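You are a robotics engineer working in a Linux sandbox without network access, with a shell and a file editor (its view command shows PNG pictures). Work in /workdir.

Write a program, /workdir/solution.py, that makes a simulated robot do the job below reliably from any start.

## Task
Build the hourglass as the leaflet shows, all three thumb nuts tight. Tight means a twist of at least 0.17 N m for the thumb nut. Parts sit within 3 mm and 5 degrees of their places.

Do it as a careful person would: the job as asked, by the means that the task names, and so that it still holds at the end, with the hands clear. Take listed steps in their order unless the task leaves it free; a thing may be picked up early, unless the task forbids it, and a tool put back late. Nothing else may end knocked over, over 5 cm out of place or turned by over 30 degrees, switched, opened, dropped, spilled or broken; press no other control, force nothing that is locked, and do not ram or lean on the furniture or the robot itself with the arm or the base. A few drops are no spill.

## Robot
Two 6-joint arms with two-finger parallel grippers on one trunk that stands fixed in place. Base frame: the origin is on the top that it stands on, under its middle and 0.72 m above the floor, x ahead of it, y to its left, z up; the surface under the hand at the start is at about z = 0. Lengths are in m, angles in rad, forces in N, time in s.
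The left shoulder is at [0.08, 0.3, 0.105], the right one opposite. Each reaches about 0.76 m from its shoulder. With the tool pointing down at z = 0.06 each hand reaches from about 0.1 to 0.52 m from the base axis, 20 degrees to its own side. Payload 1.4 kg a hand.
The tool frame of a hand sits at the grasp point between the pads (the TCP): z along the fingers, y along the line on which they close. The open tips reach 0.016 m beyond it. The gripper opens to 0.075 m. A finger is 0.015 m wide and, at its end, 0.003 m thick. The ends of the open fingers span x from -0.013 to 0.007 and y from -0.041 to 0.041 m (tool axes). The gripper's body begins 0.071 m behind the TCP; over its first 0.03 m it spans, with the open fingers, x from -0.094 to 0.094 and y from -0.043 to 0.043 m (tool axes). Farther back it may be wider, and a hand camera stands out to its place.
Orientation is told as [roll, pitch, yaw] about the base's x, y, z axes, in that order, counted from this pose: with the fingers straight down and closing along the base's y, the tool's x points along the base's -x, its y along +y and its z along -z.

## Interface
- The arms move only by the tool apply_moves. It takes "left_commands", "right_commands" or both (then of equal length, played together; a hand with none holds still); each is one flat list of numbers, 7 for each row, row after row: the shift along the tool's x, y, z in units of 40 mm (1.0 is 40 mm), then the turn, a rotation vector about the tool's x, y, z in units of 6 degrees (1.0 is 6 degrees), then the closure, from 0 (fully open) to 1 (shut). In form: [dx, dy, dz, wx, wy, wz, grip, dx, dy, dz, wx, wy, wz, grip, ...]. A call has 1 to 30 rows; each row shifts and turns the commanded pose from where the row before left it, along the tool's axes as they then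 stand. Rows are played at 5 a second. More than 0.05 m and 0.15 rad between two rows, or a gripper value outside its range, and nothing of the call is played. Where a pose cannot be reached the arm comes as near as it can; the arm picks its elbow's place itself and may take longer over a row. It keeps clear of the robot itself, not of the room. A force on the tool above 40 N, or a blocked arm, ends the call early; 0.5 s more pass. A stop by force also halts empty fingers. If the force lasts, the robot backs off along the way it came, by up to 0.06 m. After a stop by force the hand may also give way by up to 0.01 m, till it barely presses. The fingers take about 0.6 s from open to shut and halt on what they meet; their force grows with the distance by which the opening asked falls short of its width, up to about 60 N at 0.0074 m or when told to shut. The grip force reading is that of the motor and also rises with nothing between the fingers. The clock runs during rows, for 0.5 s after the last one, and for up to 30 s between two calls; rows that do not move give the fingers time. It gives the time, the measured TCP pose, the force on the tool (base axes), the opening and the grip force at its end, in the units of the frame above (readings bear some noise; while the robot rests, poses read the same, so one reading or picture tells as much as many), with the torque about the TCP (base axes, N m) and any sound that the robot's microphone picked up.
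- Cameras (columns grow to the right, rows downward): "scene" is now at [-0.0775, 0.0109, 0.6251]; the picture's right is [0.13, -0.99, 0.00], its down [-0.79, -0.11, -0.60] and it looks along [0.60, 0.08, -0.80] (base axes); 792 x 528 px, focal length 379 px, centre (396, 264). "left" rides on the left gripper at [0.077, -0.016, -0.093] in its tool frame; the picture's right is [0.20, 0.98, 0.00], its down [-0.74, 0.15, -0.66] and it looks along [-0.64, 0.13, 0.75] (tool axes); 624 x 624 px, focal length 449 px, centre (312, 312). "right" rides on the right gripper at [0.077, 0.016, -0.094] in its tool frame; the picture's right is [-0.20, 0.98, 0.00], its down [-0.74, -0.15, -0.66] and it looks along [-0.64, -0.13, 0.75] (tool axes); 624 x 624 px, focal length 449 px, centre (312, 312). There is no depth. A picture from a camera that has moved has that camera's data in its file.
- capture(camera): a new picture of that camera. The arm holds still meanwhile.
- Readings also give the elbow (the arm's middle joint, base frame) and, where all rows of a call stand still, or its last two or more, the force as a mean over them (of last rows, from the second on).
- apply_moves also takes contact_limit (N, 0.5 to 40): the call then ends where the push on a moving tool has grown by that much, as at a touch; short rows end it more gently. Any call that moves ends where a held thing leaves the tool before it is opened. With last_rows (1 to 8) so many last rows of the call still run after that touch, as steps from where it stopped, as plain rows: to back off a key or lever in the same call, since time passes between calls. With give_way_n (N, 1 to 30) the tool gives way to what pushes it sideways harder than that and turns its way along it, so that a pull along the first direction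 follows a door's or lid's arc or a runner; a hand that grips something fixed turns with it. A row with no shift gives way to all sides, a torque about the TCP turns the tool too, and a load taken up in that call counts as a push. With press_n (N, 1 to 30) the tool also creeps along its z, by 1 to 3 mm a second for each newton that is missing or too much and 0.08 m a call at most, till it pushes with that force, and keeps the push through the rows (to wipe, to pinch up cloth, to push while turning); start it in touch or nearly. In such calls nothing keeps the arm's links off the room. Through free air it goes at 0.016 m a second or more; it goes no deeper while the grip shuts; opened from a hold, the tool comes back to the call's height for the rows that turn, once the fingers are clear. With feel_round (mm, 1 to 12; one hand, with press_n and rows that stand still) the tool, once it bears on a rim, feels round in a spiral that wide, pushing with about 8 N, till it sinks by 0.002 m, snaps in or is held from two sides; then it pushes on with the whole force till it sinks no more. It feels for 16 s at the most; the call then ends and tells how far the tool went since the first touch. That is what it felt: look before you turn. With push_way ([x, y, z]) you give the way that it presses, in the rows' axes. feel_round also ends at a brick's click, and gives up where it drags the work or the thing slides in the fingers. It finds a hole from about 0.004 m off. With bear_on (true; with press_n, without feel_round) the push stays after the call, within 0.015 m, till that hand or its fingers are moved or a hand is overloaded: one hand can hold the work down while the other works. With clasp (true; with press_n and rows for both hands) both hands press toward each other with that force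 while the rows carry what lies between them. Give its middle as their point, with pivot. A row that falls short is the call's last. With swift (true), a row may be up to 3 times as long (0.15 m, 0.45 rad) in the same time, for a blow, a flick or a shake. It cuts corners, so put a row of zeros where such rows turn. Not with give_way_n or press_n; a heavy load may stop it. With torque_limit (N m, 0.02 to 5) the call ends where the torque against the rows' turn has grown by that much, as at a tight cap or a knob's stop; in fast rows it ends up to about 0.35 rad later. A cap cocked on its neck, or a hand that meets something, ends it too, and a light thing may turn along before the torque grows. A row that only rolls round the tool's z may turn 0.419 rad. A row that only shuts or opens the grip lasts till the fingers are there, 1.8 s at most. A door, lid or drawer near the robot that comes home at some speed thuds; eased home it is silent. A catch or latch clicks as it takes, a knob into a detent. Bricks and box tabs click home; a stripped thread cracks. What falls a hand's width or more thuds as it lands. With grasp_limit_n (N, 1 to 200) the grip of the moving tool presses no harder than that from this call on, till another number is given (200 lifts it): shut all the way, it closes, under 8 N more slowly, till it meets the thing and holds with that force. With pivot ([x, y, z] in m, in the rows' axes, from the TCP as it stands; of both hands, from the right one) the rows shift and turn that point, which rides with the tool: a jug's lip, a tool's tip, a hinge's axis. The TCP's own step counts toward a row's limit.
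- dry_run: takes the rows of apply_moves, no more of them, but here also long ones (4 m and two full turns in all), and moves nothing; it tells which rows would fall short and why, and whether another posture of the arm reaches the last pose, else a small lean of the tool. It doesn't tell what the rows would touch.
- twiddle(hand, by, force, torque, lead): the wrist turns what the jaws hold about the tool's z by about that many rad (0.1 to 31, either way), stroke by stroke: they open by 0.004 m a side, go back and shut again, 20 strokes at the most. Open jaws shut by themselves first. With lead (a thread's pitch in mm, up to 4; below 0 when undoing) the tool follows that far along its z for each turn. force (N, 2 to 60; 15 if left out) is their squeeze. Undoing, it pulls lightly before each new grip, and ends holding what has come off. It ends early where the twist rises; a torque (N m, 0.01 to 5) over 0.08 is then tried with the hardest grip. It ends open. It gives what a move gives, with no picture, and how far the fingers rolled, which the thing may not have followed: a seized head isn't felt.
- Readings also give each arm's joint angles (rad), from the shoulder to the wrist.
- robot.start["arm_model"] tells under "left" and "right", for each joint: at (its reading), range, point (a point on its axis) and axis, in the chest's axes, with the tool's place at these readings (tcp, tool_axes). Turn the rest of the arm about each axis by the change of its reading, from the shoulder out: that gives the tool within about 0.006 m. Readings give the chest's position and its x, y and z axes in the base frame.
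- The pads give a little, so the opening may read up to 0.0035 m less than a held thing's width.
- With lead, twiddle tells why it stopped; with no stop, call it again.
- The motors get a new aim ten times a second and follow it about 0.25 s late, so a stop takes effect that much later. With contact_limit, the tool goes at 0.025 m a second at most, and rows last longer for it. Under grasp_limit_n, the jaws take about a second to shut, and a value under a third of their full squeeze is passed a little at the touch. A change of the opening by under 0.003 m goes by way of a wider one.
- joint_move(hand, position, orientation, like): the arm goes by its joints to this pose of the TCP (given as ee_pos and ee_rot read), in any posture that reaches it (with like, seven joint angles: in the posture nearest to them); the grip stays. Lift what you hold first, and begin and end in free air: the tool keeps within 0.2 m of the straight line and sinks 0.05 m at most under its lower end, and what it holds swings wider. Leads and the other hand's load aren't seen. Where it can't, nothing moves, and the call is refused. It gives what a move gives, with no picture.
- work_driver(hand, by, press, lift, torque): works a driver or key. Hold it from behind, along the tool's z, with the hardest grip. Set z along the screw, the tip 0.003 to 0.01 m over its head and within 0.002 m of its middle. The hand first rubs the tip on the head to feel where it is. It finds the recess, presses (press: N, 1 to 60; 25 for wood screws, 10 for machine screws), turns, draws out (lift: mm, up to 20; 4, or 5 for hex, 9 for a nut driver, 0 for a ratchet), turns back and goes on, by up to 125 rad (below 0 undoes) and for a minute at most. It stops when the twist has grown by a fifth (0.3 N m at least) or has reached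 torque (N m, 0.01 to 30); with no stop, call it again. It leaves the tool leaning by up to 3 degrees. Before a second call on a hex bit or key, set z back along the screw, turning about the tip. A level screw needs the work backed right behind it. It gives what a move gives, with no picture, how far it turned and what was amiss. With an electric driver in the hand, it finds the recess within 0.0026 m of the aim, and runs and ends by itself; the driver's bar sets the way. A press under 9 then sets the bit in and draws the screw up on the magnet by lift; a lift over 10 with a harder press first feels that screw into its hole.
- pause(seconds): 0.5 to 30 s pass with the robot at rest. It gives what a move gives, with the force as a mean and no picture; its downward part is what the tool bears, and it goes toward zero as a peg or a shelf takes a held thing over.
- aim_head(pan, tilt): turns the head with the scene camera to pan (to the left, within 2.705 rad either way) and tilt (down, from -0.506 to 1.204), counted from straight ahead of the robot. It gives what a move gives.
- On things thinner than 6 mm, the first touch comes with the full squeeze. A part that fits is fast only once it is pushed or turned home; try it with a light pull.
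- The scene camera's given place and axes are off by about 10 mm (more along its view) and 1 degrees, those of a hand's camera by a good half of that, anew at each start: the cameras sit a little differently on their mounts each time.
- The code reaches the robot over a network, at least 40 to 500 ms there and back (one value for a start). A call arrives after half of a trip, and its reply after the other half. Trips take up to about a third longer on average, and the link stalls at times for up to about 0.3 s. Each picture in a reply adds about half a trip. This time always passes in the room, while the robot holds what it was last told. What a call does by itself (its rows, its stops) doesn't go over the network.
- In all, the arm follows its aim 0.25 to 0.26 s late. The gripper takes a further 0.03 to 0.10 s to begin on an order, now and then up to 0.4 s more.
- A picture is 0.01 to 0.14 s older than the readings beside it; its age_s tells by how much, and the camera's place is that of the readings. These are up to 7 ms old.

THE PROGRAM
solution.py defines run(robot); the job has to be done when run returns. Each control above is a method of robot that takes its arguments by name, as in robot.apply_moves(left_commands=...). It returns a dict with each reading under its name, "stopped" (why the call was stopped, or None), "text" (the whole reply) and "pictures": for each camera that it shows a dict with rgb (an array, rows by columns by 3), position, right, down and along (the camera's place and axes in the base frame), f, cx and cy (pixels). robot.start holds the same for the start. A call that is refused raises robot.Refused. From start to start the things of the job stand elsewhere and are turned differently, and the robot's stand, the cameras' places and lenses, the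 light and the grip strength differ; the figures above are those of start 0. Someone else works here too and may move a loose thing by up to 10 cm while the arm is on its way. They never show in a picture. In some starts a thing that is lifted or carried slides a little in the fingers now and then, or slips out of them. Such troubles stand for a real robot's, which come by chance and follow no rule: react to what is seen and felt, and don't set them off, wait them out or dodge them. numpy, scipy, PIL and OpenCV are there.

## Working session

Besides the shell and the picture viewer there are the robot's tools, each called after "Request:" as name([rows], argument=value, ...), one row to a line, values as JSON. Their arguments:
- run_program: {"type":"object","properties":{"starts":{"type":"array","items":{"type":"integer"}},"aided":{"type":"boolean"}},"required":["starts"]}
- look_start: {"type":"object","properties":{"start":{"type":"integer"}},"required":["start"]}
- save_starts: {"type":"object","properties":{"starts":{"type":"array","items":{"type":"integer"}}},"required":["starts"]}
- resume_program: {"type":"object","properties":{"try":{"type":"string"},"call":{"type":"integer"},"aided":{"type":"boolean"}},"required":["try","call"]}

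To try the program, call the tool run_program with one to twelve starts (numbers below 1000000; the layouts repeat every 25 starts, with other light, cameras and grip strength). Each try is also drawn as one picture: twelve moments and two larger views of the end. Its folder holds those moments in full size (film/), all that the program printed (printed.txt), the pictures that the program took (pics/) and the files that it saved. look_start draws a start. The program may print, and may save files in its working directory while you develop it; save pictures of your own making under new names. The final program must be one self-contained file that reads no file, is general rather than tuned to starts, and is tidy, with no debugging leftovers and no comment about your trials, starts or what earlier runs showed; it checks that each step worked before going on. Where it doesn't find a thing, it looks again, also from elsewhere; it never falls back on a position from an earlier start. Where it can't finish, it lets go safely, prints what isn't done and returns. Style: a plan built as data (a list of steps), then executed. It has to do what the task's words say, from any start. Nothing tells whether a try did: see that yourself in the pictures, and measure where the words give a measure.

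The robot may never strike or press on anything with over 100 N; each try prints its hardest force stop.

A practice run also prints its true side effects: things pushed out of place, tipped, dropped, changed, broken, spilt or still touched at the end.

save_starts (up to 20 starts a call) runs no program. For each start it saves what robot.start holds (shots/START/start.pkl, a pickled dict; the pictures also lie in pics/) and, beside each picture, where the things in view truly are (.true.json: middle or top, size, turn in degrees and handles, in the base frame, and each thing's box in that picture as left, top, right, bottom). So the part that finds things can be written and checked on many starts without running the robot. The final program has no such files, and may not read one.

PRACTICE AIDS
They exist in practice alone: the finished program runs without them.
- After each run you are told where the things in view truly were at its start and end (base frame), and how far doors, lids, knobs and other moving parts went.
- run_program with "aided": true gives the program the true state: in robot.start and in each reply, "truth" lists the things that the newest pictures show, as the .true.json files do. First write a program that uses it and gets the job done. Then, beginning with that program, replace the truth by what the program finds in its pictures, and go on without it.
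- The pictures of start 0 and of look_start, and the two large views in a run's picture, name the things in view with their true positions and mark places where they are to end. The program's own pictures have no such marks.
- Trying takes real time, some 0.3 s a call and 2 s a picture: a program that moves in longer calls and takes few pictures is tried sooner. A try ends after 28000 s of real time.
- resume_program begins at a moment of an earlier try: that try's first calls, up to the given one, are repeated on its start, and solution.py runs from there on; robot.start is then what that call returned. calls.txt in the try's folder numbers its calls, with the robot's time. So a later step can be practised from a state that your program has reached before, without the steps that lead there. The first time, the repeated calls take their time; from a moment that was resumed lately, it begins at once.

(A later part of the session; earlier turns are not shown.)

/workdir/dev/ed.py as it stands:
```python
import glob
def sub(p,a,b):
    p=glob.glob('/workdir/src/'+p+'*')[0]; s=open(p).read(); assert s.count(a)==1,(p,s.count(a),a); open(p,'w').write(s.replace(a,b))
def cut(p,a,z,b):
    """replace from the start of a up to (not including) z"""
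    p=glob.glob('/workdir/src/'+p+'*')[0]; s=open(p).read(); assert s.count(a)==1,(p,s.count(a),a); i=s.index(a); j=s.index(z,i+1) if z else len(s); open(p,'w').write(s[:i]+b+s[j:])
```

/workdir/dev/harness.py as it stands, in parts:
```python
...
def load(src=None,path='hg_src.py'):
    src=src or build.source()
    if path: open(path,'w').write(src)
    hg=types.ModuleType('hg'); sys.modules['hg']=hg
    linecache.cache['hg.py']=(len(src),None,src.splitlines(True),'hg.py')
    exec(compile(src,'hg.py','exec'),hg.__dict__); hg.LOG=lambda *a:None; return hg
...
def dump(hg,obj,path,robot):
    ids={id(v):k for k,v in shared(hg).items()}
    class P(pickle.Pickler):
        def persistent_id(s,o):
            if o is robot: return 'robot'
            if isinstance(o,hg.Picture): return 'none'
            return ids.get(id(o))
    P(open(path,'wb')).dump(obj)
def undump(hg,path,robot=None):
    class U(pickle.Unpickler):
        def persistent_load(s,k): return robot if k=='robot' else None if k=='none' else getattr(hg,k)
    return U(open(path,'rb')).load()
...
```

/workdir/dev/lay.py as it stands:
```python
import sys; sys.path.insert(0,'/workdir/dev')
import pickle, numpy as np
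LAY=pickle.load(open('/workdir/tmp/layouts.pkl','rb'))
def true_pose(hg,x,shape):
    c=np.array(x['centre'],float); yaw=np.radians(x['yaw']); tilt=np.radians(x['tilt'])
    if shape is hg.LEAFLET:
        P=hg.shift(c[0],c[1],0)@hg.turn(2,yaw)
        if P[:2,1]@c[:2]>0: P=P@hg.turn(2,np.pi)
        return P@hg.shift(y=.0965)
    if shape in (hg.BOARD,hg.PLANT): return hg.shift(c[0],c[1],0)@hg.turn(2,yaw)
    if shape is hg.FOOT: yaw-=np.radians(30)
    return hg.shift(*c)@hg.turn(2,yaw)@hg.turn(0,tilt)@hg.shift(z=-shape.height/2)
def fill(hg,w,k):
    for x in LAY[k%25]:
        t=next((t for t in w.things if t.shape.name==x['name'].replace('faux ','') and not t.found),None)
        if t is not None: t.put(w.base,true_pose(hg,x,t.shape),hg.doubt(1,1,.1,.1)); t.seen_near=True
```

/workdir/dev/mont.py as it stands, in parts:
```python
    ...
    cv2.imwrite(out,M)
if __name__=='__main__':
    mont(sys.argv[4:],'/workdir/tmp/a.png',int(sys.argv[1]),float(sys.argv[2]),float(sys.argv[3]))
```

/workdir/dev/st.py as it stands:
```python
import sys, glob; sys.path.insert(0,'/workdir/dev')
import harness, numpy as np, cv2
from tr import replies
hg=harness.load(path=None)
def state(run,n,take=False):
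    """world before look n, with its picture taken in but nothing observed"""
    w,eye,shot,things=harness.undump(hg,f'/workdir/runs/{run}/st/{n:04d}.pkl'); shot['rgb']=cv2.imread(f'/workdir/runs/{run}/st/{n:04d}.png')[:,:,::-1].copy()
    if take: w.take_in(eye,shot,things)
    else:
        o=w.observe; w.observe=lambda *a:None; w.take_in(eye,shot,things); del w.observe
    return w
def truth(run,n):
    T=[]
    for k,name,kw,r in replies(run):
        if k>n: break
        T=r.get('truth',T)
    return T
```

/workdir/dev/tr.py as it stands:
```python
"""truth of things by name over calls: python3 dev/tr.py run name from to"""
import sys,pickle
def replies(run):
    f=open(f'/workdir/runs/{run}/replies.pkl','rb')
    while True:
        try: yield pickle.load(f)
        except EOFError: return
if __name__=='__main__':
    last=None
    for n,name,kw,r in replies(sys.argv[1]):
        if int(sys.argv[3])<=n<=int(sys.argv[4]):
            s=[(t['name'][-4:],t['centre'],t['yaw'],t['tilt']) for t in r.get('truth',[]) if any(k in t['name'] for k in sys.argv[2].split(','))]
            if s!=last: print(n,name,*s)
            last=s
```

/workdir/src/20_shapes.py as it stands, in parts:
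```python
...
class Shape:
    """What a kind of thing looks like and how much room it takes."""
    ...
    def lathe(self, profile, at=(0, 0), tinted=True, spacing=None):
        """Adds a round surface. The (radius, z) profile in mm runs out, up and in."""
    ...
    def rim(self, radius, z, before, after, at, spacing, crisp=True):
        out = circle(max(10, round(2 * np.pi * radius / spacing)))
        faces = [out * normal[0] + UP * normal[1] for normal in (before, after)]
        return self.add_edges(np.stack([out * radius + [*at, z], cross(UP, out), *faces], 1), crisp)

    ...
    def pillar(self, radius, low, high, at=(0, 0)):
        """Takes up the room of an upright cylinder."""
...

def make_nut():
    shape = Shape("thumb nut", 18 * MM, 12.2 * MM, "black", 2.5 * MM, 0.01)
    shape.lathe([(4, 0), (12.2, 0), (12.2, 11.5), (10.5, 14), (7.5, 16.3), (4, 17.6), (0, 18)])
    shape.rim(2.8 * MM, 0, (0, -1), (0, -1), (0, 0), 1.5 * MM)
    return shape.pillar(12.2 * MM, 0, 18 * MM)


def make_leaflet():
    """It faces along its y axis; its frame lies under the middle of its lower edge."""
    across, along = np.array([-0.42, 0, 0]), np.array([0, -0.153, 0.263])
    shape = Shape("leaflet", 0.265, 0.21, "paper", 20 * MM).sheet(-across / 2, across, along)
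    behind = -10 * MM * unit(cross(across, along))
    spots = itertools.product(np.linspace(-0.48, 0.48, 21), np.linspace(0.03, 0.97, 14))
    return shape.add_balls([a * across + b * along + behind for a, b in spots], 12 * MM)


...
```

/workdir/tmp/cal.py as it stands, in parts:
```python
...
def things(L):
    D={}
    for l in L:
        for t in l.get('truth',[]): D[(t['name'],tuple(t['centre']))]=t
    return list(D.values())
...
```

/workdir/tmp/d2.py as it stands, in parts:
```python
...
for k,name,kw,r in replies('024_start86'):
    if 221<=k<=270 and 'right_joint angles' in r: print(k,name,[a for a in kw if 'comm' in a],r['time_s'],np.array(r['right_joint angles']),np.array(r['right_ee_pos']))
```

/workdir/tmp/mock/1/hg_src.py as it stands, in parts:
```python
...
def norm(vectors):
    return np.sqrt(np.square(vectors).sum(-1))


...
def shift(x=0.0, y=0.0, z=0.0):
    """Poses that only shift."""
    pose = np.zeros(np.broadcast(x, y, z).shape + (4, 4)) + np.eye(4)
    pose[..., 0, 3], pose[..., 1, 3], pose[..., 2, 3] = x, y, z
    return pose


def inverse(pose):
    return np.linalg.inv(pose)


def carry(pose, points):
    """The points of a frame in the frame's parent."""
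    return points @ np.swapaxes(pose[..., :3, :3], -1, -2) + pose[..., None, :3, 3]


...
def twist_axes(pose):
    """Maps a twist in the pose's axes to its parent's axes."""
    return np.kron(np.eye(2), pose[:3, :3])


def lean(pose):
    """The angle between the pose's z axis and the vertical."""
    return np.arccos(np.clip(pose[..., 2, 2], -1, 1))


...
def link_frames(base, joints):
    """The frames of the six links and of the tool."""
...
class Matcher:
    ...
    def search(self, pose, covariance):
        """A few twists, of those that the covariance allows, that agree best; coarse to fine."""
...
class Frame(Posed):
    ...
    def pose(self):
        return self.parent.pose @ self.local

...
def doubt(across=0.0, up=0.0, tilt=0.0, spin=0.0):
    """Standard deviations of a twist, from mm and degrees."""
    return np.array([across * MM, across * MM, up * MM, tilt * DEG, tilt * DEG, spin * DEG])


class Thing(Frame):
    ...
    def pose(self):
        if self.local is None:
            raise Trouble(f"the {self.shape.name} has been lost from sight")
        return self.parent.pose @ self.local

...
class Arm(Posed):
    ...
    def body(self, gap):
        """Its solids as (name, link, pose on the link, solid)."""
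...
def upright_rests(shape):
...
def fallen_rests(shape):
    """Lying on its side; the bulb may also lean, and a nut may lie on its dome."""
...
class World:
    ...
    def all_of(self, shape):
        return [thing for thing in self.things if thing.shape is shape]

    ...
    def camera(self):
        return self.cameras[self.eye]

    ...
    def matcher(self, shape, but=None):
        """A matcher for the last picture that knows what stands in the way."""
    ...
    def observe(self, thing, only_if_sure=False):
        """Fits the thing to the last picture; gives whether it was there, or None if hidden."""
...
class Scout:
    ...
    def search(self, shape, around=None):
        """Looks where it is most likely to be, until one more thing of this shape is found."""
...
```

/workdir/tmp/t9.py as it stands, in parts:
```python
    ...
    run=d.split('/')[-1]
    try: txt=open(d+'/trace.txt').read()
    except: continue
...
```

```bash
cd /workdir; python3 - <<'E'
import sys; sys.path.insert(0,'dev')
from tr import replies
for k,name,kw,r in replies('028_start39'):
    if k==884: print(name,kw,list(r.keys())); print([t for t in r['truth'] if 'nut' in t['name']][:1])
E
cat dev/harness.py | cut -c1-240
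```

```text
capture {'camera': 'left'} ['stopped', 'text', 'taken', 'truth']
[{'name': 'walnut column', 'centre': [0.281, 0.263, 0.102], 'size': [0.017, 0.017, 0.118], 'yaw': -122.0, 'tilt': 0, 'foot_top_z': [0.043, 0.161]}]
"""development harness: tracing, checkpoints, truth comparison"""
import os; os.environ.setdefault('OMP_NUM_THREADS','1'); os.environ.setdefault('OPENBLAS_NUM_THREADS','1')
import sys, types, pickle, time, traceback, functools, io, linecache, builtins
sys.path.insert(0,'/workdir/dev')
import numpy as np, cv2
import build, draw
np.set_printoptions(precision=3,suppress=True,linewidth=220)
def load(src=None,path='hg_src.py'):
    src=src or build.source()
    if path: open(path,'w').write(src)
    hg=types.ModuleType('hg'); sys.modules['hg']=hg
    linecache.cache['hg.py']=(len(src),None,src.splitlines(True),'hg.py')
    exec(compile(src,'hg.py','exec'),hg.__dict__); hg.LOG=lambda *a:None; return hg
def shared(hg):
    return {k:v for k,v in vars(hg).items() if isinstance(v,hg.Shape)}
def dump(hg,obj,path,robot):
    ids={id(v):k for k,v in shared(hg).items()}
    class P(pickle.Pickler):
        def persistent_id(s,o):
            if o is robot: return 'robot'
            if isinstance(o,hg.Picture): return 'none'
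            return ids.get(id(o))
    P(open(path,'wb')).dump(obj)
def undump(hg,path,robot=None):
    class U(pickle.Unpickler):
        def persistent_load(s,k): return robot if k=='robot' else None if k=='none' else getattr(hg,k)
    return U(open(path,'rb')).load()
def short(a):
    if isinstance(a,np.ndarray):
        if a.shape==(4,4): return 'P'+str((a[:3,3]*1000).round(1))
        return str(a) if a.size<8 else 'arr%s'%(a.shape,)
    if hasattr(a,'cost'): return '<%.1f %s>'%(a.cost,'' if getattr(a,'grip',None) is None else '%s %s tilt %.0f'%(a.arm.side,(a.part.middle*1000).round(),np.degrees(np.arctan2(a.grip.tool[0,2],-a.grip.tool[2,2]))))
    if hasattr(a,'shape') and hasattr(a.shape,'name'): return a.shape.name.split()[-1]
    if hasattr(a,'name'): return a.name.split()[-1]
    if hasattr(a,'side'): return a.side
    if hasattr(a,'arm'): return a.arm.side
    if isinstance(a,(float,np.floating)): return '%.4g'%a
    if isinstance(a,(list,tuple)): return '['+','.join(short(x) for x in a[:6])+']'
    if isinstance(a,(int,str,bool,np.bool_,type(None))): return str(a)
    return type(a).__name__
class Spy:
    until=1e99
    def __init__(s,robot,out):
        s.r=robot; s.start=robot.start; s.Refused=robot.Refused; s.n=0; s.t=robot.start['time_s']; s.out=out; s.depth=0
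        s.truth=robot.start.get('truth'); s.pics=0; s.replies=open('replies.pkl','wb'); s.shot=None
    def log(s,*a): print('%4d %6.1f %s'%(s.n,s.t,' '*s.depth)+' '.join(x if isinstance(x,str) else short(x) for x in a),file=s.out,flush=True)
    def __getattr__(s,name):
        f=getattr(s.r,name)
        def call(**kw):
            try: r=f(**kw)
            except s.Refused as e:
                s.log('REFUSED',name,str(e)[:300]); raise
            s.n+=1
            if time.time()>s.until: raise TimeoutError('real time cap')
            s.t=r.get('time_s',s.t); s.truth=r.get('truth',s.truth); s.last=r
            pickle.dump((s.n,name,kw,{k:v for k,v in r.items() if k!='pictures'}),s.replies); s.replies.flush()
            if r.get('stopped'): s.log('STOPPED',name,r['stopped'])
            for l in r.get('text','').split('\n'):
                if 'heard' in l or 'short' in l and 'row' in l: s.log('TEXT',l[:200])
            return r
        return call
TRACE={'Builder':None,'Scout':None,'Mover':['travel','settle','withdraw','shut','open_to','restart','glide'],'World':['forget']}
QUIET={'holder','fetch','ready','landing','cost_of_gap','check_hold','sight','fit','place_of','height_over','nearest','sits','occupant','has_slipped','spare_parts','make_way','likeliest_spot','suppose_seated','note_hold','comb','park','is_o
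def instrument(hg,spy,pics=True):
    from lay import true_pose
    hg.LOG=spy.log
    hg.print=lambda *a:(spy.log('PRINT',*a), builtins.print(a[0][:160]) if not a[0].startswith('  ') else None)
    def wrap(owner,name):
        f=getattr(owner,name); meth=isinstance(owner,type)
        @functools.wraps(f)
        def g(*a,**k):
            args=' '.join(short(x) for x in a[meth:]); leaf=meth and owner.__name__ in ('Mover','World') or not meth
            if not leaf: spy.log(name,args)
            spy.depth+=1; c=time.process_time(); n=spy.n; r='EXC'
            try:
                r=f(*a,**k); return r
            finally:
                spy.depth-=1
                if leaf: spy.log(name,args,'->',short(r),'calls %d cpu %.1f'%(spy.n-n,time.process_time()-c),*(['gap %.1f'%(a[0].arm.gap*1000)] if name=='shut' else []))
        setattr(owner,name,g)
    for cn,names in TRACE.items():
        c=getattr(hg,cn)
        for n in names or [n for n,v in vars(c).items() if isinstance(v,types.FunctionType) and n[0]!='_' and n not in QUIET]:
            if hasattr(c,n): wrap(c,n)
    for n in ('choose_pick','choose_stroke'):
        if hasattr(hg,n): wrap(hg,n)
    def err(w,t):
        T=[x for x in spy.truth or [] if x['name'].replace('faux ','')==t.shape.name]
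        if not T: return ''
        m=t.middle; x=min(T,key=lambda x:np.linalg.norm(np.array(x['centre'])-m))
        if t.shape in hg.SCENERY: e=(t.pose[:3,3]-true_pose(hg,x,t.shape)[:3,3])*1000
        else: e=(m-x['centre'])*1000
        return '(%.0f,%.0f,%.0f%s)'%(*e,' t%.0f/%.0f'%(np.degrees(hg.lean(t.pose)),x['tilt']) if x['tilt']>1.5 or hg.lean(t.pose)>.03 else '')
    take_in=hg.World.take_in; discover=hg.World.discover; observe=hg.World.observe; res={}
    def obs(w,t,*a):
        res[t]=r=observe(w,t,*a); return r
    hg.World.observe=obs
    def ti(w,eye,shot,things=None):
        res.clear(); c=time.process_time()
        if pics: dump(hg,(w,eye,{k:v for k,v in shot.items() if k!='rgb'},things),'st/%04d.pkl'%spy.n,spy); cv2.imwrite('st/%04d.png'%spy.n,shot['rgb'][:,:,::-1])
        take_in(w,eye,shot,things)
        spy.log('look',eye,'cpu %.1f'%(time.process_time()-c),*['%s%s%s'%('' if r else '!',short(t)[:4],err(w,t)) for t,r in res.items() if r is not None and t.found],
                *['held?'+err(w,a.held) for a in w.arms.values() if a.held and res.get(a.held,1) is None])
        if pics: cv2.imwrite('ov/%04d.jpg'%spy.n,draw.overlay(hg,w),[1,80])
    hg.World.take_in=ti
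    def di(w,shape,*a,**k):
        was=set(w.found()); c=time.process_time(); discover(w,shape,*a,**k); new=[t for t in w.found() if t not in was]
        if new or time.process_time()-c>1: spy.log('discover',shape,*a,'cpu %.1f'%(time.process_time()-c),*['%s%s'%((t.middle*1000).round(),err(w,t)) for t in new])
    hg.World.discover=di
    attempt=hg.attempt
    def at(builder,step):
        spy.builder=builder; k=next(i for i,s in enumerate(hg.FULL) if s is step)
        def act(b,seat):
            dump(hg,(builder,k,spy.n),'ck/%04d_%d.pkl'%(spy.n,k),spy); spy.log('=== step',k,step.title); spy.step=k
            return getattr(builder,step.skill.__name__)(seat)
        return attempt(builder,hg.Step(step.title,act,step.seat))
    hg.attempt=at; hg.FULL=list(hg.PLAN)
def run(robot,hg=None,pics=True,steps=None,after=None,minutes=1e6):
    Spy.until=time.time()+60*minutes
    hg=hg or load()
    for d in ('st','ov','ck'): os.makedirs(d,exist_ok=True)
    spy=Spy(robot,open('trace.txt','w')); instrument(hg,spy,pics); spy.step=-1
    if steps is not None: hg.PLAN=[hg.FULL[i] for i in steps]
    try:
        if robot.start['time_s']>1:
            b,k,spy.n=undump(hg,open('/workdir/dev/resume.txt').read().strip(),spy)
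            hg.PLAN=[s for s in hg.PLAN if any(s is f for f in hg.FULL[k:])]
            hg.Builder.__new__=lambda c,*a:b; hg.Builder.__init__=lambda *a:None
        hg.run(spy)
        if after: after(hg,spy)
    except Exception:
        spy.log(traceback.format_exc()); print(traceback.format_exc()[-700:])
    n=sum('PRINT   ' in l for l in open('trace.txt'))
    print('step',spy.step,'calls',spy.n,'t %.0f'%spy.t,'cpu %.0f'%time.process_time(),'retries',n)
```

```bash
cd /workdir; cat > tmp/t11.py <<'E'
import sys,re,glob,os,pickle,time; sys.path.insert(0,'/workdir/dev')
from st import *; from hg import *
rng=np.random.default_rng(0)
def cases():
    out={0:[],90:[],180:[]}
    for d in sorted(glob.glob('/workdir/runs/028_start*')):
        run=os.path.basename(d); TT={k:r['truth'] for k,name,kw,r in replies(run) if 'truth' in r and name=='capture'}
        for l in open(d+'/trace.txt'):
            p=l.split()
            if len(p)<4 or p[2]!='look' or p[3]=='scene' or not re.search(r' !?nut\(',l): continue
            k=int(p[0])
            if not re.search(r'/(8\d|9\d|1\d\d)\)',l) and rng.random()>.25: continue
            w=harness.undump(hg,f'{d}/st/{k:04d}.pkl')[0]; eye=w.cameras[p[3]].pose
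            for th in w.all_of(NUT):
                if th.found and not isinstance(th.parent,Arm):
                    T=[t for t in TT.get(k,[]) if 'thumb' in t['name']]
                    if not T: continue
                    t=min(T,key=lambda t:norm(th.middle-t['centre'])); v=th.middle-eye[:3,3]
                    if norm(th.middle-t['centre'])<.035 and norm(v)<.32 and v@eye[:3,2]>.84*norm(v):
                        out[int(round(t['tilt']/90))*90].append((run,k,w.things.index(th),np.array(t['centre']),norm(v),th.fitted))
    return out
if not os.path.exists('/workdir/tmp/nutcases.pkl'): pickle.dump(cases(),open('/workdir/tmp/nutcases.pkl','wb'))
C=pickle.load(open('/workdir/tmp/nutcases.pkl','rb')); print({k:len(v) for k,v in C.items()})
def sample(n):
  for cl in (0,90,180):
    L=C[cl]
    for i in sorted(rng.permutation(len(L))[:n]): yield cl,L[i]
if __name__=='__main__':
    for cl,(run,k,ix,c,dist,fitted) in sample(int(sys.argv[1])):
        w=state(run,k,False); th=w.things[ix]; w.observe(th)
        table=inverse(w.camera.pose); eye=w.camera.pose[:3,3]; ray=th.middle-eye; m=w.matcher(NUT,th); res={}; t0=time.time()
        for rest in upright_rests(NUT)+fallen_rests(NUT):
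            on=c[2]>.1
            P=shift(z=.171*on)@rest.pose; mid=(P@shift(z=.009))[:3,3]; spot=eye+ray*(mid[2]-eye[2])/ray[2]
            sig=twist_axes(table)*(rest.sigmas+doubt(3,2+2*on,.7))
            s=m.fit(table@shift(*(spot-mid))@P,sig@sig.T); key=int(round(np.degrees(lean(rest.pose))/90))*90
            if s.support>res.get(key,(-1,))[0]: res[key]=(s.support,s.shown,np.degrees(lean(w.camera.pose@s.pose)))
        best=max(res,key=lambda k:res[k][0])
        print(cl,run[9:],k,'z%.0f d%.2f'%(c[2]*1000,dist),' '.join('%.2f'%res[k][0] for k in (0,90,180)),'sh%.2f'%res[best][1],'' if best==cl else 'WRONG','%.1fs'%(time.time()-t0))
E
python3 tmp/t11.py 26
```

```text
{0: 602, 90: 22, 180: 19}
0 35 866 z184 d0.13 0.66 0.73 0.61 sh0.62 WRONG 0.8s
0 35 1119 z183 d0.13 0.76 0.72 0.65 sh1.00  0.9s
0 36 1228 z182 d0.20 0.95 0.90 0.76 sh1.00  0.9s
0 36 1366 z182 d0.15 0.80 0.90 0.83 sh0.40 WRONG 0.8s
0 39 992 z182 d0.22 0.80 0.79 0.67 sh0.60  0.6s
0 39 1016 z182 d0.21 0.66 0.79 0.57 sh0.71 WRONG 0.7s
0 39 1181 z182 d0.21 0.93 0.71 0.63 sh1.00  0.6s
0 39 1420 z182 d0.21 0.82 0.84 0.69 sh0.60 WRONG 0.6s
0 39 1426 z182 d0.22 0.85 0.85 0.73 sh0.61  0.6s
0 39 1435 z182 d0.21 0.94 0.77 0.66 sh1.00  0.6s
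0 39 1466 z182 d0.25 0.70 0.83 0.63 sh0.72 WRONG 0.5s
0 39 1745 z182 d0.28 0.00 0.00 0.00 sh0.00  0.0s
0 42 1580 z182 d0.17 0.86 0.84 0.55 sh0.38  0.6s
0 45 1191 z185 d0.14 0.67 0.64 0.58 sh1.00  0.7s
0 47 1034 z186 d0.14 0.62 0.67 0.55 sh0.65 WRONG 0.7s
0 47 1250 z182 d0.20 0.77 0.80 0.57 sh0.70 WRONG 0.6s
0 47 1331 z182 d0.20 0.78 0.76 0.53 sh0.63  0.6s
0 49 1028 z187 d0.12 0.56 0.60 0.62 sh0.78 WRONG 0.7s
0 49 1542 z182 d0.12 0.67 0.71 0.65 sh0.71 WRONG 0.7s
0 49 1672 z187 d0.13 0.66 0.66 0.59 sh0.60  0.8s
0 50 1380 z185 d0.13 0.91 0.68 0.62 sh1.00  0.7s
0 50 1462 z9 d0.14 0.95 0.78 0.61 sh1.00  0.6s
0 50 1652 z9 d0.16 0.96 0.88 0.71 sh1.00  0.5s
0 53 1256 z183 d0.14 0.78 0.74 0.56 sh0.68  1.0s
0 53 1598 z182 d0.14 0.77 0.71 0.56 sh0.47  0.8s
0 56 1325 z182 d0.20 0.00 0.82 0.80 sh0.26 WRONG 0.4s
90 29 840 z185 d0.18 0.44 0.79 0.46 sh1.00  0.8s
90 29 843 z185 d0.20 0.87 0.97 0.63 sh1.00  0.6s
90 29 846 z185 d0.20 0.58 0.88 0.57 sh0.93  0.6s
90 29 851 z185 d0.20 0.64 0.80 0.48 sh0.69  0.5s
90 29 856 z185 d0.15 0.59 0.78 0.43 sh1.00  0.7s
90 29 859 z185 d0.25 0.60 0.96 0.53 sh1.00  0.5s
90 29 865 z185 d0.13 0.54 0.81 0.43 sh0.84  0.7s
90 29 871 z185 d0.25 0.56 0.97 0.55 sh1.00  0.5s
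90 29 877 z185 d0.12 0.63 0.87 0.42 sh0.72  0.8s
90 29 889 z185 d0.15 0.59 0.78 0.46 sh1.00  0.7s
90 29 892 z185 d0.25 0.67 0.96 0.60 sh1.00  0.5s
90 29 898 z185 d0.13 0.42 0.79 0.43 sh0.82  0.7s
90 29 903 z185 d0.25 0.62 0.96 0.50 sh1.00  0.5s
90 29 912 z185 d0.13 0.36 0.78 0.41 sh0.84  0.8s
90 29 919 z185 d0.16 0.48 0.93 0.51 sh1.00  0.6s
90 29 922 z185 d0.13 0.50 0.93 0.48 sh1.00  0.6s
90 29 925 z185 d0.13 0.56 0.90 0.43 sh1.00  0.7s
90 29 936 z185 d0.15 0.46 0.89 0.39 sh1.00  0.7s
90 29 939 z185 d0.25 0.59 0.95 0.47 sh1.00  0.5s
90 29 944 z185 d0.13 0.48 0.79 0.45 sh0.97  0.7s
90 29 949 z185 d0.25 0.47 0.91 0.41 sh1.00  0.5s
90 50 1687 z12 d0.32 0.66 0.95 0.58 sh1.00  0.4s
180 39 880 z9 d0.16 0.77 0.63 0.83 sh1.00  0.6s
180 39 884 z9 d0.14 0.62 0.58 0.72 sh1.00  0.6s
180 39 888 z9 d0.13 0.56 0.54 0.75 sh1.00  0.6s
180 39 1027 z184 d0.19 0.76 0.78 0.73 sh0.77 WRONG 0.7s
180 39 1031 z184 d0.20 0.72 0.91 0.83 sh1.00 WRONG 0.7s
180 39 1034 z184 d0.20 0.60 0.78 0.69 sh0.93 WRONG 0.6s
180 39 1037 z184 d0.20 0.44 0.72 0.84 sh1.00  0.6s
180 39 1042 z184 d0.16 0.68 0.84 0.64 sh1.00 WRONG 0.7s
180 39 1045 z184 d0.14 0.54 0.66 0.36 sh0.78 WRONG 0.7s
180 39 1048 z184 d0.13 0.45 0.68 0.43 sh0.69 WRONG 0.8s
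180 39 1445 z184 d0.19 0.69 0.69 0.39 sh0.67 WRONG 0.6s
180 39 1452 z184 d0.13 0.87 0.73 0.52 sh0.44 WRONG 0.7s
180 39 1458 z182 d0.14 0.60 0.61 0.72 sh1.00  0.7s
180 39 1463 z182 d0.20 0.93 0.85 0.88 sh1.00 WRONG 0.7s
180 39 1466 z182 d0.20 0.72 0.68 0.77 sh1.00  0.6s
180 39 1469 z182 d0.20 0.89 0.71 0.83 sh1.00 WRONG 0.7s
180 53 1077 z9 d0.17 0.82 0.91 0.78 sh1.00 WRONG 0.5s
180 53 1081 z9 d0.15 0.72 0.65 0.75 sh1.00  0.6s
180 53 1085 z9 d0.14 0.66 0.58 0.75 sh1.00  0.7s
```

```bash
cd /workdir; cat > tmp/t12.py <<'E'
import sys; sys.path.insert(0,'/workdir/tmp'); from t11 import *
F=[('50',1462),('50',1652),('50',1380),('29',809),('39',1181),('29',843),('29',856),('29',919),('29',922),('29',892),('39',880),('39',884),('39',888),('53',1077),('53',1081),('53',1085),('39',1463),('39',1469)]
S=[]
for r,k in F:
    for cl in C:
        for run,kk,ix,c,dist,fitted in C[cl]:
            if run=='028_start'+r and kk==k and (cl or not any(x[0]==run and x[1]==k for q in (90,180) for x in C[q])):
                w=state(run,k,False); th=w.things[ix]; w.observe(th); S.append((cl,w,th,c,r,k)); break
def mk(prof,bore,crease=None):
    s=Shape("thumb nut", 18 * MM, 12.2 * MM, "black", 2.5 * MM, 0.01); s.lathe(prof)
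    if bore: s.rim(bore * MM, 0, (0, -1), (0, -1), (0, 0), 1.5 * MM)
    if crease: s.rim(crease[0]*MM,crease[1]*MM,(1,0),(.7,.7),(0,0),3*MM)
    return s
def ev(shape,all=False):
    out=[]
    for cl,w,th,c,r,k in S:
        table=inverse(w.camera.pose); eye=w.camera.pose[:3,3]; ray=th.middle-eye; m=w.matcher(shape,th); res={}
        for rest in upright_rests(NUT)+fallen_rests(NUT):
            key=int(round(np.degrees(lean(rest.pose))/90))*90
            if key!=cl and not all: continue
            on=c[2]>.1
            P=shift(z=.171*on)@rest.pose; mid=(P@shift(z=.009))[:3,3]; spot=eye+ray*(mid[2]-eye[2])/ray[2]
            sig=twist_axes(table)*(rest.sigmas+doubt(3,2+2*on,.7))
            s=m.fit(table@shift(*(spot-mid))@P,sig@sig.T); res[key]=max(res.get(key,0),s.support)
        out.append(res[cl]-(max(v for q,v in res.items() if q!=cl) if all else 0))
    return np.array(out)
dome=[(10.5, 14), (7.5, 16.3), (4, 17.6), (0, 18)]
print([s[0] for s in S])
for name,sh in [('old',mk([(4,0),(12.2,0),(12.2,11.5)]+dome,2.8)),
  ('cham',mk([(4,0),(11.2,0),(12.2,1),(12.2,11.5)]+dome,2.8)),
  ('cham.5',mk([(4,0),(11.6,0),(12.2,.7),(12.2,11.5)]+dome,2.8)),
  ('cham b3.2',mk([(4,0),(11.2,0),(12.2,1),(12.2,11.5)]+dome,3.2)),
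  ('cham b2.4',mk([(4,0),(11.2,0),(12.2,1),(12.2,11.5)]+dome,2.4)),
  ('cham z12',mk([(4,0),(11.2,0),(12.2,1),(12.2,12)]+dome,2.8)),
  ('cham z12.5',mk([(4,0),(11.2,0),(12.2,1),(12.2,12.5),(10.3,14.5)]+dome[1:],2.8)),
  ('crease',mk([(4,0),(11.2,0),(12.2,1),(12.2,12)]+dome,2.8,(12,12))),
  ]:
    e=ev(sh); print(name,(e*100).round().astype(int),e.mean().round(3))
    if name in('old','cham','crease'): e=ev(sh,True); print('   margin',(e*100).round().astype(int),e.mean().round(3))
E
python3 tmp/t12.py
```

```text
{0: 602, 90: 22, 180: 19}
[0, 0, 0, 0, 90, 90, 90, 90, 90, 180, 180, 180, 180, 180, 180, 180, 180]
old [95 96 91 93 97 78 93 93 96 83 72 75 78 75 75 88 83] 0.86
   margin [ 18   8  23  22  10  19  42  43  30   6  10  20 -12   3   9  -4  -6] 0.141
cham [97 98 94 94 97 70 94 94 95 84 80 82 88 87 79 82 87] 0.884
   margin [ 22  11  25  23  13  12  34  43  34   0  17  22  -3  13  16 -13  -2] 0.158
cham.5 [95 98 94 94 97 72 95 93 95 85 83 80 85 81 79 91 87] 0.886
cham b3.2 [97 98 94 94 97 70 94 94 95 82 80 83 88 83 81 89 89] 0.887
cham b2.4 [97 98 94 94 97 70 94 94 95 82 78 81 82 81 74 86 81] 0.87
cham z12 [96 98 91 92 97 73 95 95 95 91 81 86 86 80 79 93 86] 0.89
cham z12.5 [88 98 91 75 97 79 91 93 96 87 78 84 87 80 84 93 82] 0.872
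crease [89 92 92 88 92 81 93 92 90 86 77 78 89 84 80 93 87] 0.872
   margin [17 11 24 25 17 29 29 44 32  5  6 19  9  9 13  9  1] 0.176
```

```bash
cd /workdir; diff -r src tmp/src_028
```

```text
diff -r src/20_shapes.py tmp/src_028/20_shapes.py
204d203
<     shape.rim(2.8 * MM, 0, (0, -1), (0, -1), (0, 0), 1.5 * MM)
```

```bash
cd /workdir; ls runs/028_start39 | head -20; sed -n '1,4p;880,884p' runs/028_start39/calls.txt | cut -c1-300; ls runs/028_start39/pics | wc -l;  ls runs/028_start39/pics | tail -3; du -sh runs/028_start39; grep -h "^step" runs/028_start*/printed.txt; cat dev/build.py; python3 - <<'E'
import sys; sys.path.insert(0,'dev')
from tr import replies
last=None
for k,name,kw,r in replies('028_start39'):
    for t in r.get('truth',[]):
        if 'keypad leaflet' in t['name'] and (t['centre'],t['tilt'])!=last: last=(t['centre'],t['tilt']); print(k,t['centre'],t['size'],t['yaw'],t['tilt'])
E
```

```text
calls.txt
ck
film
film.png
hg_src.py
ov
pics
printed.txt
replies.pkl
solution.py
st
trace.txt
1 2.2 s dry_run
2 5.2 s apply_moves
3 5.4 s dry_run
4 8.7 s apply_moves
880 1487.5 s capture
881 1487.8 s dry_run
882 1489.7 s apply_moves
883 1491.4 s apply_moves
884 1491.6 s capture
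870
994_left.png
995_right.json
995_right.png
554M	runs/028_start39
step 14 calls 1516 t 2419 cpu 139 retries 12
step 17 calls 1572 t 2694 cpu 107 retries 0
step 13 calls 2011 t 3288 cpu 190 retries 15
step 14 calls 1888 t 3136 cpu 217 retries 11
step 17 calls 2135 t 3327 cpu 177 retries 1
step 17 calls 1325 t 2189 cpu 95 retries 1
step 17 calls 1454 t 2478 cpu 100 retries 0
step 17 calls 1866 t 3588 cpu 141 retries 1
step 14 calls 1731 t 2557 cpu 149 retries 9
step 17 calls 1604 t 2610 cpu 112 retries 5
step 17 calls 1487 t 2775 cpu 122 retries 0
step 6 calls 365 t 695 cpu 132 retries 8
import glob, sys, os, shutil
def source(): return '\n\n'.join(open(f).read().rstrip('\n')+'\n' for f in sorted(glob.glob('/workdir/src/*.py')))
def module():
    open('/workdir/build/hg.py','w').write(source()); sys.path.insert(0,'/workdir/build'); import hg; return hg
```

```bash
cd /workdir; python3 - <<'E'
import sys; sys.path.insert(0,'dev')
from lay import LAY
from st import *; from hg import *
for k in range(25):
    L=[(x['name'],np.round(x['centre'],2).tolist(),x['yaw']) for x in LAY[k] if 'leaflet' in x['name']]
    print(k,L)
w=state('028_start39',884); a=w.arms['right']
for j in (0,-.7,-1.1,-1.43):
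    q=PARKED.copy(); q[0]=j; fr=link_frames(a.base,q)
    P=np.vstack([carry(fr[l]@loc,s.corners) for n,l,loc,s in a.body(.075) if l==TOOL]); print(j,P.min(0).round(2),P.max(0).round(2))
Q=[(k,r['right_ee_pos']) for k,n,kw,r in replies('028_start39') if 'right_ee_pos' in r]
last=np.zeros(3)
for k,p in Q:
    if norm(np.array(p)-last)>.08 and p[1]<-.4: print(k,np.round(p,2).tolist(),end='; ')
    if norm(np.array(p)-last)>.08: last=np.array(p)
E
ls runs/028_start39/film
```

```text
0 [('leaflet', [0.55, -0.04, 0.13], -135.0)]
1 [('leaflet', [0.54, -0.04, 0.13], -135.0)]
2 [('leaflet', [0.6, -0.04, 0.13], -134.0)]
3 [('leaflet', [0.57, -0.07, 0.13], -135.0)]
4 [('leaflet', [0.53, -0.06, 0.13], -136.0)]
5 [('leaflet', [0.6, -0.06, 0.13], -135.0)]
6 [('leaflet', [0.55, -0.04, 0.13], -134.0)]
7 []
8 [('leaflet', [0.63, -0.02, 0.13], -135.0)]
9 [('leaflet', [0.64, -0.03, 0.13], -135.0)]
10 [('leaflet', [0.63, -0.03, 0.13], -135.0)]
11 [('leaflet', [0.64, -0.03, 0.13], -135.0)]
12 [('leaflet', [0.62, -0.04, 0.13], -135.0)]
13 [('leaflet', [0.56, -0.04, 0.13], -135.0)]
14 [('leaflet', [0.63, -0.02, 0.13], -135.0)]
15 [('leaflet', [0.59, -0.04, 0.13], -136.0)]
16 [('leaflet', [0.56, -0.1, 0.13], -134.0)]
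17 [('leaflet', [0.6, -0.05, 0.13], -132.0)]
18 [('leaflet', [0.59, -0.07, 0.13], -135.0)]
19 [('leaflet', [0.55, -0.03, 0.13], -134.0)]
20 [('leaflet', [0.56, -0.02, 0.13], -135.0)]
21 [('leaflet', [0.59, 0.0, 0.13], -135.0)]
22 [('leaflet', [0.61, 0.5, 0.13], -90.0)]
23 [('leaflet', [0.6, -0.06, 0.13], -136.0)]
24 [('leaflet', [0.57, -0.07, 0.13], -138.0)]
0 [ 0.17 -0.36  0.27] [ 0.37 -0.24  0.5 ]
-0.7 [ 0.15 -0.55  0.27] [ 0.34 -0.35  0.5 ]
-1.1 [ 0.11 -0.61  0.27] [ 0.26 -0.39  0.5 ]
-1.43 [ 0.03 -0.62  0.27] [ 0.17 -0.41  0.5 ]
12 [0.09, -0.57, 0.3]; 37 [0.09, -0.56, 0.29]; 107 [0.09, -0.56, 0.29]; 135 [0.09, -0.56, 0.29]; 458 [0.08, -0.56, 0.28]; 531 [0.09, -0.56, 0.28]; 564 [0.29, -0.41, 0.39]; 586 [0.28, -0.44, 0.38]; 588 [0.08, -0.56, 0.28]; 619 [0.3, -0.43, 0.4]; 650 [0.29, -0.45, 0.38]; 652 [0.08, -0.56, 0.29]; 1021 [0.29, -0.43, 0.41]; 1023 [0.08, -0.56, 0.29]; 1241 [0.31, -0.44, 0.39]; 1243 [0.09, -0.56, 0.29]; 1255 [0.31, -0.41, 0.42]; 1439 [0.31, -0.44, 0.4]; 1441 [0.09, -0.56, 0.29]; 1738 [0.25, -0.46, 0.34]; 1740 [0.08, -0.56, 0.29]; 1839 [0.27, -0.44, 0.3]; 1844 [0.26, -0.45, 0.3]; 1846 [0.09, -0.56, 0.29]; 00_0s.png
01_80s.png
02_180s.png
03_444s.png
04_753s.png
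05_1032s.png
06_1571s.png
07_2034s.png
08_2502s.png
09_2848s.png
10_2968s.png
11_3137s.png
```

View /workdir/runs/028_start39/film.png

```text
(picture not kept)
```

```bash
cd /workdir; cp tmp/src_028/20_shapes.py src/; sed -n 218,250p src/20_shapes.py; python3 - <<'E'
import sys; sys.path.insert(0,'dev')
from ed import *
cut('20_','def make_nut():','def make_leaflet','''def make_nut(marked=False):
    """The marks, its bore and the crease under its dome, show only from near by."""
    shape = Shape("thumb nut", 18 * MM, 12.2 * MM, "black", 2.5 * MM, 0.01)
    barrel = [(11.2, 0), (12.2, 1), (12.2, 12)] if marked else [(12.2, 0), (12.2, 11.5)]
    shape.lathe([(4, 0), *barrel, (10.5, 14), (7.5, 16.3), (4, 17.6), (0, 18)])
    if marked:
        shape.rim(3 * MM, 0, (0, -1), (0, -1), (0, 0), 1.5 * MM)
        shape.rim(12 * MM, 12 * MM, (1, 0), (0.7, 0.7), (0, 0), 3 * MM)
    return shape.pillar(12.2 * MM, 0, 18 * MM)


''')
E
grep -n "make_nut" src/*
```

```text
    shape.sheet(np.array([-0.09, -0.07, BOARD_HEIGHT]), np.array([0.18, 0, 0]),
                np.array([0, 0.14, 0]))
    spots = itertools.product(np.linspace(-0.085, 0.085, 13), np.linspace(-0.065, 0.065, 10), [0])
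    return shape.add_balls(list(spots), 2 * MM)


def make_plant():
    shape = Shape("plant", 0.21, 0.07, "leaf", 8 * MM)
    shape.lathe([(20, 0), (45, 0), (45, 50), (41, 50)], tinted=False).lathe([(9, 55), (7, 105)])
    crown = [[out * 8 * MM + z * UP, out] for out in circle(8) for z in (0.15, 0.17)]
    shape.skin = np.vstack([shape.skin, crown])
    shape.pillar(45 * MM, 0, 50 * MM)
    return shape.add_balls([0, 0, 0.09], 0.03).add_balls([0, 0, 0.15], 0.075)


def make_fingertips():
    """The edges that a hand's camera sees of its own open fingers, in the tool's frame."""
    shape = Shape("fingertips", 16 * MM, 40 * MM, "black", 1.2 * MM)
    front = unit(np.array([1.0, 0, -1]))
    for side in (1, -1):
        for ends in (((4.5, 37.5, 14.55), (-4.5, 37.5, 14.25)),
                     ((-10.7, 37.5, 8), (-19.9, 37.5, -3)), ((6.6, 40.2, 13), (6.6, 43.3, -4))):
            shape.line(*np.array(ends) * [MM, side * MM, MM], front, front)
    return shape


FOOT, TOP, CORK, BULB, NUT = make_foot(), make_top(), make_cork(), make_bulb(), make_nut()
COLLAR = tube("brass collar", 9.8, 3.3, 25, "brass", 2.5, 0.06)
COLUMN = tube("walnut column", 8, 3.3, 118, "walnut", 4, 0.015)
LEAFLET, BOARD, PLANT = make_leaflet(), make_board(), make_plant()
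OPEN_FINGERS = make_fingertips()
DISC = Shape("marble disc", 15 * MM, 67 * MM, "marble", 9 * MM).lathe(
    [(67, 14), (67, 15), (19, 15), (19, 14)])
src/20_shapes.py:201:def make_nut(marked=False):
src/20_shapes.py:249:FOOT, TOP, CORK, BULB, NUT = make_foot(), make_top(), make_cork(), make_bulb(), make_nut()
```

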